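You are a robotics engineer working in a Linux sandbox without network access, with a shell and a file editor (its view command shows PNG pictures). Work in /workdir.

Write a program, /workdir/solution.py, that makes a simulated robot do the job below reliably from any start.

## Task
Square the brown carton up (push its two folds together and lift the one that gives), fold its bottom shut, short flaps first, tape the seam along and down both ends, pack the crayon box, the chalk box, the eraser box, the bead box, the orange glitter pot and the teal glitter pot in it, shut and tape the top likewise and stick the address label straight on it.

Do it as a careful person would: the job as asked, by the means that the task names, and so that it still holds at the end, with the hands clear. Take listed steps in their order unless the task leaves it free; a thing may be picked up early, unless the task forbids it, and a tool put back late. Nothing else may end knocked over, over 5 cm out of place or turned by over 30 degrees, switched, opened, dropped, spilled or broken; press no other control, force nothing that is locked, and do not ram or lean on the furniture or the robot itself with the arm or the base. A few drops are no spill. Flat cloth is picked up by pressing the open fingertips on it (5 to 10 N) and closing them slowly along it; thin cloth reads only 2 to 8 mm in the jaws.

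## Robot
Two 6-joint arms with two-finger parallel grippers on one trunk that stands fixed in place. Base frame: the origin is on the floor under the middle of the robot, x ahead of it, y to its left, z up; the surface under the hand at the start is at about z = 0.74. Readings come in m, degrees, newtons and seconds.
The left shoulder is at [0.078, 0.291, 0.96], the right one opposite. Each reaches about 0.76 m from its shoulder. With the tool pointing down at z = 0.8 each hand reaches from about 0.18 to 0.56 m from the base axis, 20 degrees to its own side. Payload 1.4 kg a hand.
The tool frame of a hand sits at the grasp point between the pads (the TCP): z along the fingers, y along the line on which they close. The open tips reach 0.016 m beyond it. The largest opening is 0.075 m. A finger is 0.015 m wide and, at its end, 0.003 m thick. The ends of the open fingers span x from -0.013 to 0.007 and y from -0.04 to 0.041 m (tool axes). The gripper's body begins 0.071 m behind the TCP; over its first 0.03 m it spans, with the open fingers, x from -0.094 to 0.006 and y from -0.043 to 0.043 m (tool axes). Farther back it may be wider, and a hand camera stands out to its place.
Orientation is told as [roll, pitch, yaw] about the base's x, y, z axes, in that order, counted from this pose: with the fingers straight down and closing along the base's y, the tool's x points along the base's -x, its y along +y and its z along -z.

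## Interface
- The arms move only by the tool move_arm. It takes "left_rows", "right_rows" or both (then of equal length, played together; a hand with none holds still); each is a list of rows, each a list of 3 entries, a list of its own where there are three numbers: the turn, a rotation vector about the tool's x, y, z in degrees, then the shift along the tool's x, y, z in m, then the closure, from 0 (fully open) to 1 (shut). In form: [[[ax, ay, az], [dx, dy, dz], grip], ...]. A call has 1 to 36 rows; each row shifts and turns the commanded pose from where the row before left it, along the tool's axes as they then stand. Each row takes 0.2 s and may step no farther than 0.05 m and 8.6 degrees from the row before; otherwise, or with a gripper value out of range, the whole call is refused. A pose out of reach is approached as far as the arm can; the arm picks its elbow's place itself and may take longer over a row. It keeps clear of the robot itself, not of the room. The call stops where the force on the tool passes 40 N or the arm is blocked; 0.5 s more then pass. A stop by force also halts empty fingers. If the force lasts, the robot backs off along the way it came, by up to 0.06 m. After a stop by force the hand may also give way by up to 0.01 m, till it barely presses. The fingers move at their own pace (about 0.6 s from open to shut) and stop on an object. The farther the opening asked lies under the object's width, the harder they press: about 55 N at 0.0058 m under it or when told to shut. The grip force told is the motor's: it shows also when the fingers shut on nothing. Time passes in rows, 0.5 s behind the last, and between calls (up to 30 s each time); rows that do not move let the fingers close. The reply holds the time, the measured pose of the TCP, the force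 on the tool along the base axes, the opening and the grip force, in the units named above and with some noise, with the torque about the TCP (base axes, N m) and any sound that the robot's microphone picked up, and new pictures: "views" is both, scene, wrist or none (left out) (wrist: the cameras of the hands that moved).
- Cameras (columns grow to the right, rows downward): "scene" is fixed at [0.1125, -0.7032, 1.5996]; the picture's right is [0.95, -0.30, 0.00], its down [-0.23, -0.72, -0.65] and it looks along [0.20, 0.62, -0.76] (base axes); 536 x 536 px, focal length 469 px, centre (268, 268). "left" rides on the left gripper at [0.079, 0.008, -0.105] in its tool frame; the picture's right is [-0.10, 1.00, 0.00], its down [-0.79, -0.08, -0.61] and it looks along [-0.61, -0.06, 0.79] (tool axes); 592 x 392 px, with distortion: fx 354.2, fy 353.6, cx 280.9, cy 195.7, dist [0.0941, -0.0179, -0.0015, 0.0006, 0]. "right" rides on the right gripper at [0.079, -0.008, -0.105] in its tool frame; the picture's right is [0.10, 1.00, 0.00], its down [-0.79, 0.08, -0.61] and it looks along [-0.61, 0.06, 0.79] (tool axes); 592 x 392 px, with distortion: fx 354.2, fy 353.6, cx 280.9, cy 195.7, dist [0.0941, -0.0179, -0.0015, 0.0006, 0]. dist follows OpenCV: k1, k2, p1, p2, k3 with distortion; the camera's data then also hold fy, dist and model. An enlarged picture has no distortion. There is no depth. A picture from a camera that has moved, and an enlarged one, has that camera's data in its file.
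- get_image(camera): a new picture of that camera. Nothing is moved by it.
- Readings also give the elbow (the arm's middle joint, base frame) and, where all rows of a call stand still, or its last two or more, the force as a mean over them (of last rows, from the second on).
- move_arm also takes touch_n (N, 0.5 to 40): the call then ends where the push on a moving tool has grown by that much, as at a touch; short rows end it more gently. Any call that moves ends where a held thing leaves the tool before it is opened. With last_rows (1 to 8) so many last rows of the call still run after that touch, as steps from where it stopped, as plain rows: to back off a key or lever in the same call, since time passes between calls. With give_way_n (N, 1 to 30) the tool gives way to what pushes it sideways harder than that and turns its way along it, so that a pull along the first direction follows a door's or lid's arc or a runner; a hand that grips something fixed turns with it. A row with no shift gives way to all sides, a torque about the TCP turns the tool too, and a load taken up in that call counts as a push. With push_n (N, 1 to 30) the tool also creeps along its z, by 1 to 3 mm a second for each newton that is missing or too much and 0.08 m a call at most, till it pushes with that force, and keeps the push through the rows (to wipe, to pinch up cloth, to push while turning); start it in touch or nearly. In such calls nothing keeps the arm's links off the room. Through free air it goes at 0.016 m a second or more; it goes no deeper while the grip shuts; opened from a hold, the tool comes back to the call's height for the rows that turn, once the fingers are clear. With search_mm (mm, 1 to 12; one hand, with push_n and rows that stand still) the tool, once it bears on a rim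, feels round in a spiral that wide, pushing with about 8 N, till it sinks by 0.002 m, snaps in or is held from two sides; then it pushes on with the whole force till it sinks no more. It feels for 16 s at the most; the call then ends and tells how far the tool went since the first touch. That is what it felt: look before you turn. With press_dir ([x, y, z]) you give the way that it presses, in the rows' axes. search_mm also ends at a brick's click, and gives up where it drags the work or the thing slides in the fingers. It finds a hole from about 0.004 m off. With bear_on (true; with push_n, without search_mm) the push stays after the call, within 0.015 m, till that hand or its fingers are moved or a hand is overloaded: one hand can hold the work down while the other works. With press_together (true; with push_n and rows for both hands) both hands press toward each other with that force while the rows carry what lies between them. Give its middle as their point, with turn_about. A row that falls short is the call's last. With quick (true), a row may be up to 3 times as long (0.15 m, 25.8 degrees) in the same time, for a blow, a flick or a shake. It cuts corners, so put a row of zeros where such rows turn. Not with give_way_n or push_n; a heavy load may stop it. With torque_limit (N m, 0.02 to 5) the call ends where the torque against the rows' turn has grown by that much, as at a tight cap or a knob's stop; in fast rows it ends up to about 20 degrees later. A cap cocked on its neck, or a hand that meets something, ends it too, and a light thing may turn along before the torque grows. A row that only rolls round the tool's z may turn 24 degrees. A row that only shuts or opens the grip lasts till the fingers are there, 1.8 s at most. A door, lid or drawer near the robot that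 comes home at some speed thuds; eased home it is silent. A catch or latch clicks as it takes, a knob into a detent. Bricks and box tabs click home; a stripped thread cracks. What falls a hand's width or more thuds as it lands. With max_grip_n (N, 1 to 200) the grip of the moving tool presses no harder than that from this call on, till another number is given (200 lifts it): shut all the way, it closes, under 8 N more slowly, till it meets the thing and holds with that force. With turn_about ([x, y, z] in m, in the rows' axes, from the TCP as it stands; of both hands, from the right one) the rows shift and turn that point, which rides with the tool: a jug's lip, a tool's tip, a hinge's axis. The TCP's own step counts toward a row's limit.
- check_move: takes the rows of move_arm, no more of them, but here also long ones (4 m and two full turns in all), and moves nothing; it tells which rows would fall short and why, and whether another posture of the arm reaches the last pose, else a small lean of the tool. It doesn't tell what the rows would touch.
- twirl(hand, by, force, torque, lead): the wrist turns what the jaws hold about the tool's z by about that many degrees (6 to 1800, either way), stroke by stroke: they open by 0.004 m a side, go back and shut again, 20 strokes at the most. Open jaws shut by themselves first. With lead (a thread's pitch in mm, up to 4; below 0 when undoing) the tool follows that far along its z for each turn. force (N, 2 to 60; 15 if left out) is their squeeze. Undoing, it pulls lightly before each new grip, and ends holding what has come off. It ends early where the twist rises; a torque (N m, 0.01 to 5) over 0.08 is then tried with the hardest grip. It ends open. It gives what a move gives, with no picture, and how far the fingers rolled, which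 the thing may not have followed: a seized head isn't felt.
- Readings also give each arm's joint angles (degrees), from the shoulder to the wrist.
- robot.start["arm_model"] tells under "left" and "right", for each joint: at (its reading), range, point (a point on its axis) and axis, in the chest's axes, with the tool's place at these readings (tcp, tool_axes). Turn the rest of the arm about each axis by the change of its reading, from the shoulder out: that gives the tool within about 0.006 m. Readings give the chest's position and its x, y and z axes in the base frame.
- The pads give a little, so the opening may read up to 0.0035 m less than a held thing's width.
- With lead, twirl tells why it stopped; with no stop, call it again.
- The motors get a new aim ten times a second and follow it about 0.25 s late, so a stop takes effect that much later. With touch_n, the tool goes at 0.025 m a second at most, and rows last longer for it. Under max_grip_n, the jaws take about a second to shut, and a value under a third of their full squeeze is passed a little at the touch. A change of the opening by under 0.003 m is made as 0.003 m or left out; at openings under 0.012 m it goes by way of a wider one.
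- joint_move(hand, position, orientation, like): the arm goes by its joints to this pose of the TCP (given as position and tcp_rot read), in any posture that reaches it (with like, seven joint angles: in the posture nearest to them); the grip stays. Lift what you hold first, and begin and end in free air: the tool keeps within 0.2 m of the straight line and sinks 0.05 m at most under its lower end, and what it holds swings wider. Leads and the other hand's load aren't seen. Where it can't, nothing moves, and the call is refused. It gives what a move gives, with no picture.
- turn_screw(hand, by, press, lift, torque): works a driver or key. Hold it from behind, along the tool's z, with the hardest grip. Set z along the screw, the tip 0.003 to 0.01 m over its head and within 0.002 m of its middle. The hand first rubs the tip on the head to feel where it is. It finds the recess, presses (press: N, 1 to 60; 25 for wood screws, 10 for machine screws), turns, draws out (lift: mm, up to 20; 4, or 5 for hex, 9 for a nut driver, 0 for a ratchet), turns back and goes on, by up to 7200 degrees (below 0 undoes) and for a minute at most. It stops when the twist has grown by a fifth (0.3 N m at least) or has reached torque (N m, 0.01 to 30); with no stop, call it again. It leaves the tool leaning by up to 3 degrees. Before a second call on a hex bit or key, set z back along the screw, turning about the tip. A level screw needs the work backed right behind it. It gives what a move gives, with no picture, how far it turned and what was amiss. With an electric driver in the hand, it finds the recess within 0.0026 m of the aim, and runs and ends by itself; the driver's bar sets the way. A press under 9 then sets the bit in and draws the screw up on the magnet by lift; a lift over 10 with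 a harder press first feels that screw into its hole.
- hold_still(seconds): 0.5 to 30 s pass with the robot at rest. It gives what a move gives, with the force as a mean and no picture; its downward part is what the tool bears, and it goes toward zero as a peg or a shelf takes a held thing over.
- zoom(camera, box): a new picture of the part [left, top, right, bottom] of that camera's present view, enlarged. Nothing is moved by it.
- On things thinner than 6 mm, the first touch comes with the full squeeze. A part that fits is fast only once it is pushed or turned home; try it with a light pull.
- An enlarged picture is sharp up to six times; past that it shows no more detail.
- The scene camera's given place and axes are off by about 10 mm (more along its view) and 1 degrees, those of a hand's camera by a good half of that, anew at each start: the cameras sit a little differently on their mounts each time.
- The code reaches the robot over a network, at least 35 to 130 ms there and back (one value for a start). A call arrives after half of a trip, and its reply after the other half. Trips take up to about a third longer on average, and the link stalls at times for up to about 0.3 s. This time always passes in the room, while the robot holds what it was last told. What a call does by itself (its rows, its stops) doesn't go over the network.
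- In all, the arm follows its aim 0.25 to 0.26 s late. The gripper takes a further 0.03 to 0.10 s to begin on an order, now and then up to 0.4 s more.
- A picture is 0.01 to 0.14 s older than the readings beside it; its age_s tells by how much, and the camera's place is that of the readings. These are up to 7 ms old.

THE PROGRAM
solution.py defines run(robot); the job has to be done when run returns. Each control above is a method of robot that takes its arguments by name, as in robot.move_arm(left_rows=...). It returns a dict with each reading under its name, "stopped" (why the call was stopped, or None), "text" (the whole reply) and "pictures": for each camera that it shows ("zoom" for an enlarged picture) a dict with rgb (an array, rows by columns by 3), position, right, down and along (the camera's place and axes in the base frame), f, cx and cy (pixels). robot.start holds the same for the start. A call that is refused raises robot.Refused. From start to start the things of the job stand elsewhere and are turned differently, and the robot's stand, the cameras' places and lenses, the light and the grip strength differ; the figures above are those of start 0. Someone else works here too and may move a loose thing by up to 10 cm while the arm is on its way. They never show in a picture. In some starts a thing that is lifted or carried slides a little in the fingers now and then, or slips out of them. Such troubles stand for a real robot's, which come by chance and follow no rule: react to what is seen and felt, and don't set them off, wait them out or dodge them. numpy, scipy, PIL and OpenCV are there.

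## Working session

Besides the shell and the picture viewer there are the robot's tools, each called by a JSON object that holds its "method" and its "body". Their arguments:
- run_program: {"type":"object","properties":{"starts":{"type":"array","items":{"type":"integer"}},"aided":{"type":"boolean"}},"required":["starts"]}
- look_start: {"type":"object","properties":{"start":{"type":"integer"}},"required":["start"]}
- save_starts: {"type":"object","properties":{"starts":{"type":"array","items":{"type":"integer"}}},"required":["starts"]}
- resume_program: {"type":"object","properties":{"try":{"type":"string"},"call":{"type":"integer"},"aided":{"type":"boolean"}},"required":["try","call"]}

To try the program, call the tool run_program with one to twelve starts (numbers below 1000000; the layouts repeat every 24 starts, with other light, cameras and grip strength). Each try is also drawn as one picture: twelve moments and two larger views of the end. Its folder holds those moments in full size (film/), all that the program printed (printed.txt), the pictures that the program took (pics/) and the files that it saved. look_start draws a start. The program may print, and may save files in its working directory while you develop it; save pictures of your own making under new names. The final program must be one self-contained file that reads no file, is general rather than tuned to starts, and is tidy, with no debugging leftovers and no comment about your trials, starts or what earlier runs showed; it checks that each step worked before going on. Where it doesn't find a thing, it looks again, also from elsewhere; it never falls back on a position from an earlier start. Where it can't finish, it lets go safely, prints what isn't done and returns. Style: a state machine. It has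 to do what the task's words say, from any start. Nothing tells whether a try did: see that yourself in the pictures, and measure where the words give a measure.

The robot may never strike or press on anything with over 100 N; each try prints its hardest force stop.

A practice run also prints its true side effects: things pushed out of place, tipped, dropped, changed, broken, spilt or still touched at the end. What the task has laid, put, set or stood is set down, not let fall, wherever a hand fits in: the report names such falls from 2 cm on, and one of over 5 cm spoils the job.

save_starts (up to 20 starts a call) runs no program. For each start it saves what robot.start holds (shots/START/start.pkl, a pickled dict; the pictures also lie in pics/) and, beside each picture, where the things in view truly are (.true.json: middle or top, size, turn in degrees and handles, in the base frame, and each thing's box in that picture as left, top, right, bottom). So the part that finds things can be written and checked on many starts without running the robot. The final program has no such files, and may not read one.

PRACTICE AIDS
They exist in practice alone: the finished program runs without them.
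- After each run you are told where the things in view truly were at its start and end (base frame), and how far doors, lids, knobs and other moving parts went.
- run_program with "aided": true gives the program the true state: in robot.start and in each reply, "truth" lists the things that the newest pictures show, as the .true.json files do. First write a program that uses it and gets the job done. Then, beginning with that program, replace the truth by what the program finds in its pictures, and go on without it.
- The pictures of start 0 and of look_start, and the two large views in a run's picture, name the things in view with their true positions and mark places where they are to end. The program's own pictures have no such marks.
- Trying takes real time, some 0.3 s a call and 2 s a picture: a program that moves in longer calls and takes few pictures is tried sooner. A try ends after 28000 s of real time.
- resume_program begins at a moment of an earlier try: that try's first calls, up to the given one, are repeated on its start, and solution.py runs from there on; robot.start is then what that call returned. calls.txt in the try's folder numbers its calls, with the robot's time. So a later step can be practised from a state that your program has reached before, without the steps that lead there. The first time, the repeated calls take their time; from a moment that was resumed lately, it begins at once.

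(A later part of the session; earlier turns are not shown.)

```bash
cd /workdir && cat > dev/sq2.py <<'EOF'
LONG, SHORT = .2135, .1535
def square(job, body, snapit=True):
    F=job.flat; U=F.R[:,0]
    def finger(u,z,lean): return tip_at(F@vec(u,0,z),F.R@rot(Z,90)@rot(X,lean)@DOWN)
    def gap(): return norm(body.left.tip-body.right.tip)
    body.travel('left',finger(-.2,.12,-8),1); body.travel('right',finger(.2,.12,30),1)
    body.move(finger(-.192,.015,-8),finger(.197,.015,30)); body.settle('left','right')
    body.move([finger(-.192,.002,-8),finger(-.184,.003,-8)],[finger(.197,.002,30),finger(.183,.002,30)],speed=.04)
    body.move([18*U,18*U,18*U],[-18*U,finger(.178,.04,30),finger(.172,.06,30)],speed=.035); arms('gap %.3f'%gap())
    A=lambda th: -.184+.065*min(th-15,75)/75
    def C(th): return finger(A(th)+.004+LONG+.153*cos(th)+.002*sin(th),.002+.153*sin(th),np.interp(th,[0,90,135],[30,40,35]))
    steps=[(35,10),(45,6),(60,4),(75,3),(90,2),(105,2)]
    body.move([(finger(A(th),.004,-8-37*(th-15)/90),f*U) for th,f in steps],[(C(th),-f*U-3*Z*(th>70)) for th,f in steps],speed=.07); arms('105')
    a=A(90)
    body.move([(finger(a-.03,.02,-45),0*U),finger(a-.10,.07,-45),finger(a-.16,.17,-30)],-3.5*Z)
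    body.move(right=[C(th) for th in (115,125,134)],speed=.08); arms('135',['right']); snap('135',F.p+.08*Z,.33)
    body.move(right=[C(th) for th in (120,105,90)],speed=.08); arms('90',['right']); snap('90',F.p+.08*Z,.33)
    return F@level(a+.004+LONG/2,0,.0787,0)
def pinch(K,bend,skew,side,u=0):
    d=cos(bend)*Y-sin(bend)*Z
    return K@Pose(-.048*d+u*X,axes(cos(skew)*d+sin(skew)*X,y=side*np.cross(X,d)))
def lift_path(K,E,bend,lean,ks):
    out=[]
    for k in ks:
        tilt=np.interp(k,[0,.7,1],[0,85,90]); yaw=wrap(heading(E.R[:,0])-K.yaw)*np.interp(k,[0,.3,.9],[0,0,1])
        p=K.p+np.interp(k,[0,.15,.9],[0,0,1])*(E.p-K.p); p[2]=np.interp(k,[0,.15,.35,.5,.7,.9,1],[K.p[2],.95,.985,.985,.955,.93,E.p[2]])
        out.append((Pose(p,rot(Z,yaw)@K.R@rot(X,-tilt)),np.interp(k,[0,.3,1],[bend,10,lean])))
    return out
def plan_pinch(body,hand,T,E,u=0):
    K=T@Pose(vec(0,-.0465,.0768),np.eye(3)); EK=E@Pose(vec(0,.0768,.1678),rot(X,-90))
    opts=[(b,sk,sd,ln) for b in (15,25,35,45) for sk in range(-45,46,15) for sd in (1,-1) for ln in (-15,0,15)]
    ks=[0,.15,.35,.5,.7,.9,1]
    e=body.ease(hand,[[pinch(K,b,sk,sd,u).shifted(-.05*K.R[:,1])]+[pinch(Q,bb,sk,sd,u) for Q,bb in lift_path(K,EK,b,ln,ks)] for b,sk,sd,ln in opts])
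    score=np.minimum(e,10)*3-np.array([.5*b-.2*ln for b,sk,sd,ln in opts]); k=score.argmax()
    return K,EK,opts[k],e[k]
EOF
cat > dev/reach5.py <<'EOF'
from off import *
exec(open('sq2.py').read())
b=fake_body()
for yawE in (-90,-55,-25):
 for x in (.38,.42,.46,.5):
  s='E yaw %d  x%.2f'%(yawE,x)
  for y,yaw in ((0,-70),(0,-90),(0,-115),(.1,-70),(.1,-90),(.1,-115)):
    r=plan_pinch(b,'left',level(x,y,TABLE+.0787,yaw),level(x-.02,y/2,TABLE,yawE)); s+=' | %3d %s'%(r[3],','.join(map(str,r[2])))
  print(s)
EOF
cd dev; python3 reach5.py
```

```text
E yaw -90  x0.38 |  -5 15,15,1,0 |  -5 15,30,-1,15 |  10 45,45,1,15 |   3 45,0,1,-15 |   1 45,45,-1,15 |   6 25,45,-1,15
E yaw -90  x0.42 |  16 35,45,1,0 |  21 45,45,1,0 |  12 35,45,1,0 |  14 35,30,1,0 |  12 35,15,1,-15 |   8 35,45,-1,15
E yaw -90  x0.46 |  11 25,45,1,0 |  11 25,45,1,0 |  10 25,45,1,-15 |  12 25,45,1,0 |  15 35,30,1,-15 |   9 15,30,-1,-15
E yaw -90  x0.50 |  26 25,45,1,-15 |  22 25,45,1,-15 |   6 15,45,1,-15 |  16 25,30,1,-15 |  11 25,45,-1,0 |  10 15,30,-1,-15
E yaw -55  x0.38 |   0 45,15,1,15 |  -9 15,0,1,-15 |  10 45,45,1,15 |   1 35,0,1,-15 |  -6 25,45,1,15 |   8 45,45,1,15
E yaw -55  x0.42 |  24 35,30,1,15 |  21 45,30,1,15 |  14 35,30,1,15 |  24 35,30,1,15 |  10 35,15,1,0 |  13 45,30,1,15
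E yaw -55  x0.46 |  10 25,30,1,15 |  17 25,45,1,15 |  10 25,45,1,15 |  18 25,30,1,15 |  12 35,30,1,15 |  13 35,30,1,0
E yaw -55  x0.50 |  31 25,45,1,15 |  22 25,45,1,15 |  10 15,45,1,15 |  21 25,45,1,15 |  11 25,30,1,0 |   8 15,45,1,15
E yaw -25  x0.38 |   0 45,15,1,15 |  -8 15,0,1,-15 |  10 45,45,1,15 |   0 35,0,1,-15 |  -6 25,45,1,15 |   8 45,45,1,15
E yaw -25  x0.42 |   9 25,15,1,15 |  12 35,15,1,0 |  14 35,30,1,15 |   9 25,15,1,15 |  11 35,15,1,15 |  19 45,30,1,15
E yaw -25  x0.46 |  19 25,30,1,15 |  18 25,30,1,15 |  10 25,45,1,15 |  19 25,30,1,15 |  11 25,15,1,0 |  13 35,30,1,15
E yaw -25  x0.50 |   9 15,30,1,15 |  22 25,30,1,15 |  10 15,45,1,15 |  28 25,30,1,15 |  11 25,30,1,15 |   8 15,45,1,15
```

```bash
cd /workdir && ls -la src dev && wc -l src/*.py dev/*.py
```

```text
dev:
total 228
drwxr-xr-x  2 agent agent 4096 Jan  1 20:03 .
drwxr-xr-x 11 agent agent 4096 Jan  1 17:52 ..
-rwxr-xr-x  1 agent agent  317 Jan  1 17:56 b.sh
-rwxr-xr-x  1 agent agent  202 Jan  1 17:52 build.sh
-rw-r--r--  1 agent agent 2298 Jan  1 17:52 cam.py
-rw-r--r--  1 agent agent 1292 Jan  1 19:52 clamplib.py
-rw-r--r--  1 agent agent 1075 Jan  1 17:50 col.py
-rw-r--r--  1 agent agent 5359 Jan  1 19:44 devlib.py
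-rw-r--r--  1 agent agent 2010 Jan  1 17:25 e1.py
-rw-r--r--  1 agent agent  650 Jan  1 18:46 e10.py
-rw-r--r--  1 agent agent  890 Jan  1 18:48 e11.py
-rw-r--r--  1 agent agent  712 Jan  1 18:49 e12.py
-rw-r--r--  1 agent agent 1657 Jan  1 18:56 e13.py
-rw-r--r--  1 agent agent 2497 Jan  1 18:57 e14.py
-rw-r--r--  1 agent agent 1840 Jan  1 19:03 e15.py
-rw-r--r--  1 agent agent 1738 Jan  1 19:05 e16.py
-rw-r--r--  1 agent agent 1702 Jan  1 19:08 e17.py
-rw-r--r--  1 agent agent 2062 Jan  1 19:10 e18.py
-rw-r--r--  1 agent agent 1568 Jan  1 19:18 e19.py
-rw-r--r--  1 agent agent 1136 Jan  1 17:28 e2.py
-rw-r--r--  1 agent agent 1115 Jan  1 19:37 e20.py
-rw-r--r--  1 agent agent  551 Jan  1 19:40 e21.py
-rw-r--r--  1 agent agent 1517 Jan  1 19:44 e22.py
-rw-r--r--  1 agent agent  711 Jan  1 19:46 e23.py
-rw-r--r--  1 agent agent 2939 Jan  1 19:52 e24.py
-rw-r--r--  1 agent agent 3149 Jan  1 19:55 e25.py
-rw-r--r--  1 agent agent 1301 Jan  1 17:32 e3.py
-rw-r--r--  1 agent agent 1796 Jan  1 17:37 e4.py
-rw-r--r--  1 agent agent  561 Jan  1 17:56 e5.py
-rw-r--r--  1 agent agent  880 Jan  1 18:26 e6.py
-rw-r--r--  1 agent agent  902 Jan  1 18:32 e7.py
-rw-r--r--  1 agent agent 1315 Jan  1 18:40 e8.py
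-rw-r--r--  1 agent agent  769 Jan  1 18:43 e9.py
-rw-r--r--  1 agent agent 3432 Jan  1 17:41 fitcal.py
-rw-r--r--  1 agent agent  636 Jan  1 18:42 fitk.py
-rw-r--r--  1 agent agent 2835 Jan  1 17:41 fitkin.py
-rw-r--r--  1 agent agent  548 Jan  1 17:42 fk2.py
-rw-r--r--  1 agent agent  969 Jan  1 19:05 gunlib.py
-rw-r--r--  1 agent agent 1224 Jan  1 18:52 gunortho.py
-rw-r--r--  1 agent agent 3318 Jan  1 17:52 kin.py
-rwxr-xr-x  1 agent agent  347 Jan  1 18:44 l.sh
-rwxr-xr-x  1 agent agent   60 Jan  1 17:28 last.sh
-rw-r--r--  1 agent agent  974 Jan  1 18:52 layouts.py
-rw-r--r--  1 agent agent  610 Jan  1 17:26 mont.py
-rw-r--r--  1 agent agent  577 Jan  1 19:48 off.py
-rw-r--r--  1 agent agent  821 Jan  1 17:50 ortho.py
-rw-r--r--  1 agent agent  985 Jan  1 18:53 reach1.py
-rw-r--r--  1 agent agent  825 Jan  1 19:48 reach2.py
-rw-r--r--  1 agent agent 1412 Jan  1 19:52 reach3.py
-rw-r--r--  1 agent agent  969 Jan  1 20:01 reach4.py
-rw-r--r--  1 agent agent  357 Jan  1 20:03 reach5.py
-rw-r--r--  1 agent agent 2481 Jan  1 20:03 sq2.py
-rw-r--r--  1 agent agent 1278 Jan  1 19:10 sqlib.py
-rw-r--r--  1 agent agent 2263 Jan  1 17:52 tcal.py
-rw-r--r--  1 agent agent  371 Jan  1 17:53 tcal2.py
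-rw-r--r--  1 agent agent  722 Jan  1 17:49 trk.py

src:
total 64
drwxr-xr-x  2 agent agent  4096 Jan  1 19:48 .
drwxr-xr-x 11 agent agent  4096 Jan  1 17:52 ..
-rw-r--r--  1 agent agent  3298 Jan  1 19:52 a_head.py
-rw-r--r--  1 agent agent  8774 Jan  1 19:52 b_arm.py
-rw-r--r--  1 agent agent  5674 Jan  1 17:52 c_cam.py
-rw-r--r--  1 agent agent 12310 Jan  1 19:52 d_body.py
-rw-r--r--  1 agent agent  8465 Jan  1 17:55 e_flat.py
-rw-r--r--  1 agent agent  1975 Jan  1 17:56 h_job.py
   131 src/a_head.py
   196 src/b_arm.py
   133 src/c_cam.py
   229 src/d_body.py
   171 src/e_flat.py
    47 src/h_job.py
    57 dev/cam.py
    20 dev/clamplib.py
    18 dev/col.py
    96 dev/devlib.py
    43 dev/e1.py
    13 dev/e10.py
    15 dev/e11.py
    11 dev/e12.py
    23 dev/e13.py
    39 dev/e14.py
    30 dev/e15.py
    25 dev/e16.py
    25 dev/e17.py
    31 dev/e18.py
    21 dev/e19.py
    22 dev/e2.py
    16 dev/e20.py
     8 dev/e21.py
    20 dev/e22.py
    15 dev/e23.py
    43 dev/e24.py
    46 dev/e25.py
    23 dev/e3.py
    30 dev/e4.py
    13 dev/e5.py
    16 dev/e6.py
    17 dev/e7.py
    23 dev/e8.py
    13 dev/e9.py
    62 dev/fitcal.py
    14 dev/fitk.py
    50 dev/fitkin.py
     9 dev/fk2.py
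    14 dev/gunlib.py
    17 dev/gunortho.py
    91 dev/kin.py
    13 dev/layouts.py
    13 dev/mont.py
    15 dev/off.py
    13 dev/ortho.py
    16 dev/reach1.py
    16 dev/reach2.py
    27 dev/reach3.py
    20 dev/reach4.py
     9 dev/reach5.py
    35 dev/sq2.py
    20 dev/sqlib.py
    33 dev/tcal.py
     8 dev/tcal2.py
    15 dev/trk.py
  2189 total
```

```bash
cd /workdir && cat src/a_head.py src/b_arm.py
```

```text
"""Erect, tape, pack, close and label a carton with two soft arms.

The job is a state machine (class Job). The arms first calibrate themselves on the flat carton.
Lengths are in metres, angles in degrees, places in the robot's base frame.
"""
from collections import namedtuple

import cv2
import numpy as np
from scipy import ndimage
from scipy.optimize import least_squares
from scipy.spatial.transform import Rotation

X, Y, Z = np.eye(3)
HANDS = ("left", "right")
SIDE = {"left": 1.0, "right": -1.0}
TABLE = 0.74


class Trouble(Exception):
    """A step did not work and could not be put right."""


# ---------------------------------------------------------------- geometry

def vec(*numbers):
    return np.array(numbers, float)


def norm(v):
    return float(np.linalg.norm(v))


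def unit(v):
    return np.asarray(v, float) / (np.linalg.norm(v, axis=-1, keepdims=True) + 1e-12)


def dot(a, b):
    return (a * b).sum(-1)


def sin(degrees):
    return np.sin(np.radians(degrees))


def cos(degrees):
    return np.cos(np.radians(degrees))


def angle_of(x, y):
    return np.degrees(np.arctan2(y, x))


def heading(v):
    return float(angle_of(v[0], v[1]))


def wrap(angle, period=360.0):
    return (angle + period / 2) % period - period / 2


def rot(axis, degrees):
    x, y, z = unit(axis)
    cross = np.array([[0, -z, y], [z, 0, -x], [-y, x, 0]])
    return np.eye(3) + sin(degrees) * cross + (1 - cos(degrees)) * cross @ cross


def rotvec(R):
    return np.degrees(Rotation.from_matrix(R).as_rotvec())


def from_rotvec(v):
    return rot(v, norm(v))


def axes(z, x=None, y=None):
    """Right-handed axes from the z axis and a hint for one of the others."""
    z = unit(z)
    y = unit(np.cross(z, x)) if x is not None else unit(np.asarray(y, float) - np.dot(y, z) * z)
    return np.column_stack([np.cross(y, z), y, z])


class Pose(namedtuple("Pose", "p R")):
    """A place and a turn. `a @ b` chains poses, `a @ points` maps points out of the frame."""

    def __matmul__(self, other):
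        if isinstance(other, Pose):
            return Pose(self.p + self.R @ other.p, self.R @ other.R)
        return self.p + np.asarray(other, float) @ self.R.T

    def inverse(self):
        return Pose(-self.R.T @ self.p, self.R.T)

    def local(self, points):
        return (np.asarray(points, float) - self.p) @ self.R

    def shifted(self, by):
        return Pose(self.p + by, self.R)

    def turned(self, R, about):
        return Pose(about + R @ (self.p - about), R @ self.R)

    def toward(self, other, part):
        turn = from_rotvec(part * rotvec(self.R.T @ other.R))
        return Pose(self.p + part * (other.p - self.p), self.R @ turn)

    @property
    def yaw(self):
        return heading(self.R[:, 0])


def level(x, y, z, yaw):
    return Pose(vec(x, y, z), rot(Z, yaw))


Block = namedtuple("Block", "pose half")


def block(frame, low, high):
    """The box between two corners of a frame."""
    low, high = np.asarray(low, float), np.asarray(high, float)
    return Block(Pose(frame @ ((low + high) / 2), frame.R), np.abs(high - low) / 2)


def distance_to(box, points):
    beyond = np.abs(box.pose.local(points)) - box.half
    return np.linalg.norm(np.maximum(beyond, 0), axis=-1) + np.minimum(beyond.max(-1), 0)


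BASE = level(0, 0, 0, 0)


# ---------------------------------------------------------------- the arms

DOWN = np.diag([-1.0, 1.0, -1.0])
TIP = vec(-0.003, 0, 0.016)
WIDEST = 0.075
LIMITS = vec((-148, 173), (-88, 118), (2, 175), (-88, 88), (2, 178), (-118, 118))
FRICTION = vec(0.25, 1.05, 0.9, 1.05, 0.95, 0.9)
WIND_UP = 0.075
STIFFNESS = np.radians(vec(80, 80, 80, 10, 10, 10))

# An arm's errors: joint zeros, shift and tilt of its foot, sag of four joints under their load,
# shift and tilt of its camera. The usual values, and how far they may lie from them.
USUAL_ERRORS = vec(0, 0, .3, 1.2, .8, 0, .006, 0, 0, 0, -.8, 0, .06, .04, .45, .9, 0, 0, 0, 0, 0, 0)
ERROR_SPREAD = vec(.3, .8, .6, 1.5, 1.5, 6, .006, .005, .005, .5, .6, .3, .06, .08, .2, .4,
                   .005, .005, .005, .45, .45, .45)

# Balls that cover the hand, in the tool's axes: x, y, z, radius.
FINGER_BALLS = vec((-.003, .002, .008, .008), (-.008, .006, -.012, .014), (-.02, .012, -.04, .023),
                   (-.02, .014, -.065, .025), (-.07, .012, -.065, .022))
PALM_BALLS = vec(*[(x, y, -.088, .026) for x in (-.016, -.072) for y in (-.026, .026)],
                 (-.044, 0, -.125, .036), (.025, 0, -.115, .012), (.052, 0, -.11, .012),
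                 (.079, 0, -.112, .021))


def chain(hand, q):
    """Tool places, tool axes, points along the links and joint loads for rows of joint angles."""
    s = SIDE[hand]
    q = np.atleast_2d(q)[:, :, None]
    out = cos(q[:, 0]) * X - s * sin(q[:, 0]) * Y
    across = np.cross(Z, out)

    def pitched(angle):
        return cos(angle) * out - sin(angle) * Z, sin(angle) * out + cos(angle) * Z

    shoulder = vec(.06, .3 * s, .96) + .02 * out
    elbow = shoulder + .264 * pitched(q[:, 1])[1]
    ahead, above = pitched(q[:, 1] + q[:, 2] - 90)
    wrist = elbow + .245 * ahead + .06 * above
    link, up = pitched(q[:, 1] + q[:, 2] + q[:, 3] - 90)
    knuckle = wrist + .074 * link
    swing, roll = s * (q[:, 4] - 90), -s * q[:, 5]
    z = cos(swing) * link + sin(swing) * across
    side = cos(swing) * across - sin(swing) * link
    x = sin(roll) * side - cos(roll) * up
    p = knuckle + .1663 * z + .044 * x
    masses = [(1, 1.47, (shoulder + elbow) / 2), (2, .98, (elbow + wrist) / 2),
              (3, .47, .3 * wrist + .7 * knuckle), (4, 1.0, knuckle + .052 * z)]
    joints = [(1, shoulder, across), (2, elbow, across), (3, wrist, across), (4, knuckle, s * up)]
    loads = [sum((np.cross(middle - at, -9.81 * mass * Z) * axis).sum(1)
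                 for link_number, mass, middle in masses if link_number >= number)
             for number, at, axis in joints]
    links = [shoulder, elbow, elbow + .06 * above, wrist, knuckle, knuckle + .055 * up]
    return p, np.stack([x, np.cross(z, x), z], -1), np.stack(links, 1), np.stack(loads, 1)


def joint_angles(hand, pose):
    """The joint angles (elbow up) of one or many tool poses; beyond reach the elbow leaves its range."""
    s = SIDE[hand]
    x, z = pose.R[..., 0], pose.R[..., 2]
    knuckle = pose.p - .1663 * z - .044 * x - vec(.06, .3 * s, .96)
    out = unit(knuckle * vec(1, 1, 0))
    across = np.cross(Z, out)
    link = unit(z - dot(z, across)[..., None] * across)
    wrist = knuckle - .074 * link - .02 * out
    upper, fore = .264, np.hypot(.245, .06)
    span = (dot(wrist, wrist) - upper ** 2 - fore ** 2) / (2 * upper * fore)
    bend = np.degrees(np.arccos(np.clip(span, -1, 1)))
    q2 = angle_of(wrist[..., 2], dot(wrist, out)) - angle_of(upper + fore * cos(bend), fore * sin(bend))
    q3 = bend + angle_of(.245, .06) - 100 * np.maximum(span - 1, 0)
    q4 = wrap(angle_of(dot(link, out), -link[..., 2]) - q2 - q3 + 90)
    q5 = 90 + s * angle_of(dot(z, link), dot(z, across))
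    under = np.cross(across, link)
    q6 = -s * angle_of(dot(under, x), dot(np.cross(under, x), z))
    return np.stack([-s * angle_of(out[..., 0], out[..., 1]), q2, q3, q4, q5, q6], -1)


def levers(hand, q, point):
    """Joint torques (rows) for a newton along each base axis (columns) at a point of the tool."""
    p, R, _, _ = chain(hand, q + .01 * np.vstack([np.zeros(6), np.eye(6)]))
    places = p + R @ point
    return (places[1:] - places[0]) / np.radians(.01)


def room_in_joints(q):
    """Degrees left to the nearest joint stop, to a straight elbow or to a locked wrist."""
    q = np.asarray(q)
    stops = np.minimum(q - LIMITS[:, 0], LIMITS[:, 1] - q).min(-1)
    return np.minimum(stops, np.minimum(q[..., 2] - 24, 78 - np.abs(q[..., 4] - 90)))


def foot_error(hand, errors):
    foot, tilt = vec(.06, .3 * SIDE[hand], .919), from_rotvec(errors[9:12])
    return Pose(foot - tilt @ foot + errors[6:9], tilt)


def joint_errors(hand, q, errors):
    return errors[:6] + np.pad(errors[12:16] * chain(hand, q)[3], ((0, 0), (1, 1)))


def true_chain(hand, q, errors):
    """Where the tool and the links really are at these motor angles."""
    p, R, links, _ = chain(hand, q + joint_errors(hand, q, errors))
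    foot = foot_error(hand, errors)
    return foot @ p, foot.R @ R, foot @ links


def read_pose(reply, hand):
    turn = Rotation.from_euler("xyz", reply[hand + "_tcp_rot"], degrees=True).as_matrix()
    return Pose(np.array(reply[hand + "_position"], float), turn @ DOWN)


def tip_at(point, R):
    """The tool pose that puts the middle between the fingertips at a point."""
    return Pose(np.asarray(point, float) - R @ TIP, R)


class Arm:
    """One arm: its calibration, its last readings and what it was last told."""

    def __init__(self, hand, reply):
        self.hand = hand
        self.errors = USUAL_ERRORS.copy()
        self.sent = read_pose(reply, hand)
        self.q = self.aim = joint_angles(hand, self.sent)
        self.lead = self.bias = np.zeros(6)
        self.force, self.presses_at = np.zeros(3), TIP
        self.weight, self.weight_at = 0.0, TIP
        self.width = reply[hand + "_gripper_width"]
        self.grip = float(np.clip(1 - self.width / WIDEST, 0, 1))
        self.load = np.zeros((0, 4))
        picture = reply["pictures"][hand]
        self.mount = self.sent.inverse() @ Camera(picture).pose

    def read(self, reply):
        self.q = joint_angles(self.hand, read_pose(reply, self.hand))
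        self.width = reply[self.hand + "_gripper_width"]

    def pose_at(self, q):
        p, R, _ = true_chain(self.hand, q, self.errors)
        return Pose(p[0], R[0])

    @property
    def strain(self):
        """How far each motor is behind its command."""
        return self.aim + self.lead + self.bias - self.q

    def bias_for(self, q, force):
        """How far beyond these angles the soft motors must be sent to bear the load and press."""
        if not self.weight and not force.any():
            return np.zeros(6)
        return (levers(self.hand, q, self.presses_at) @ force
                + levers(self.hand, q, self.weight_at)[:, 2] * self.weight) / STIFFNESS

    @property
    def felt(self):
        """The force with which the hand presses, reckoned from the motors' strain."""
        per_newton = levers(self.hand, self.q, self.presses_at) / STIFFNESS[:, None]
        strain = self.strain - self.bias_for(self.q, np.zeros(3))
        return np.linalg.lstsq(per_newton / FRICTION[:, None], strain / FRICTION, rcond=None)[0]

    @property
    def pose(self):
        return self.pose_at(self.q - WIND_UP * self.strain)

    @property
    def aimed(self):
        return self.pose_at(self.aim)

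    @property
    def tip(self):
        return self.pose @ TIP

    def angles(self, pose):
        """The motor angles that really bring the tool to a pose."""
        return self.all_angles([pose])[0]

    def all_angles(self, poses):
        foot = foot_error(self.hand, self.errors).inverse()
        q = joint_angles(self.hand, Pose(foot @ [pose.p for pose in poses], foot.R @ [pose.R for pose in poses]))
        return q - joint_errors(self.hand, q, self.errors)

    def room(self, *poses):
        return float(room_in_joints(self.all_angles(poses)).min())

    def balls(self, q, width=None):
        """Middles (rows by balls by 3) and radii of balls that cover the arm and its load."""
        p, R, links = true_chain(self.hand, q, self.errors)
        finger = FINGER_BALLS + vec(0, (self.width if width is None else width) / 2, 0, 0)
        tool = np.vstack([finger, finger * vec(1, -1, 1, 1), PALM_BALLS, self.load])
        spots = [(0, 1, .5, .05), (0, 1, .8, .05), (1, 2, .3, .06), (2, 3, .25, .04), (2, 3, .5, .04),
                 (2, 3, .75, .04), (2, 3, 1, .045), (3, 4, 1, .038), (4, 5, 1, .04)]
        along = np.stack([links[:, a] + part * (links[:, b] - links[:, a]) for a, b, part, _ in spots], 1)
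        middles = np.concatenate([along, p[:, None] + np.einsum("nij,kj->nki", R, tool[:, :3])], 1)
        return middles, np.r_[[spot[3] for spot in spots], tool[:, 3]]
```

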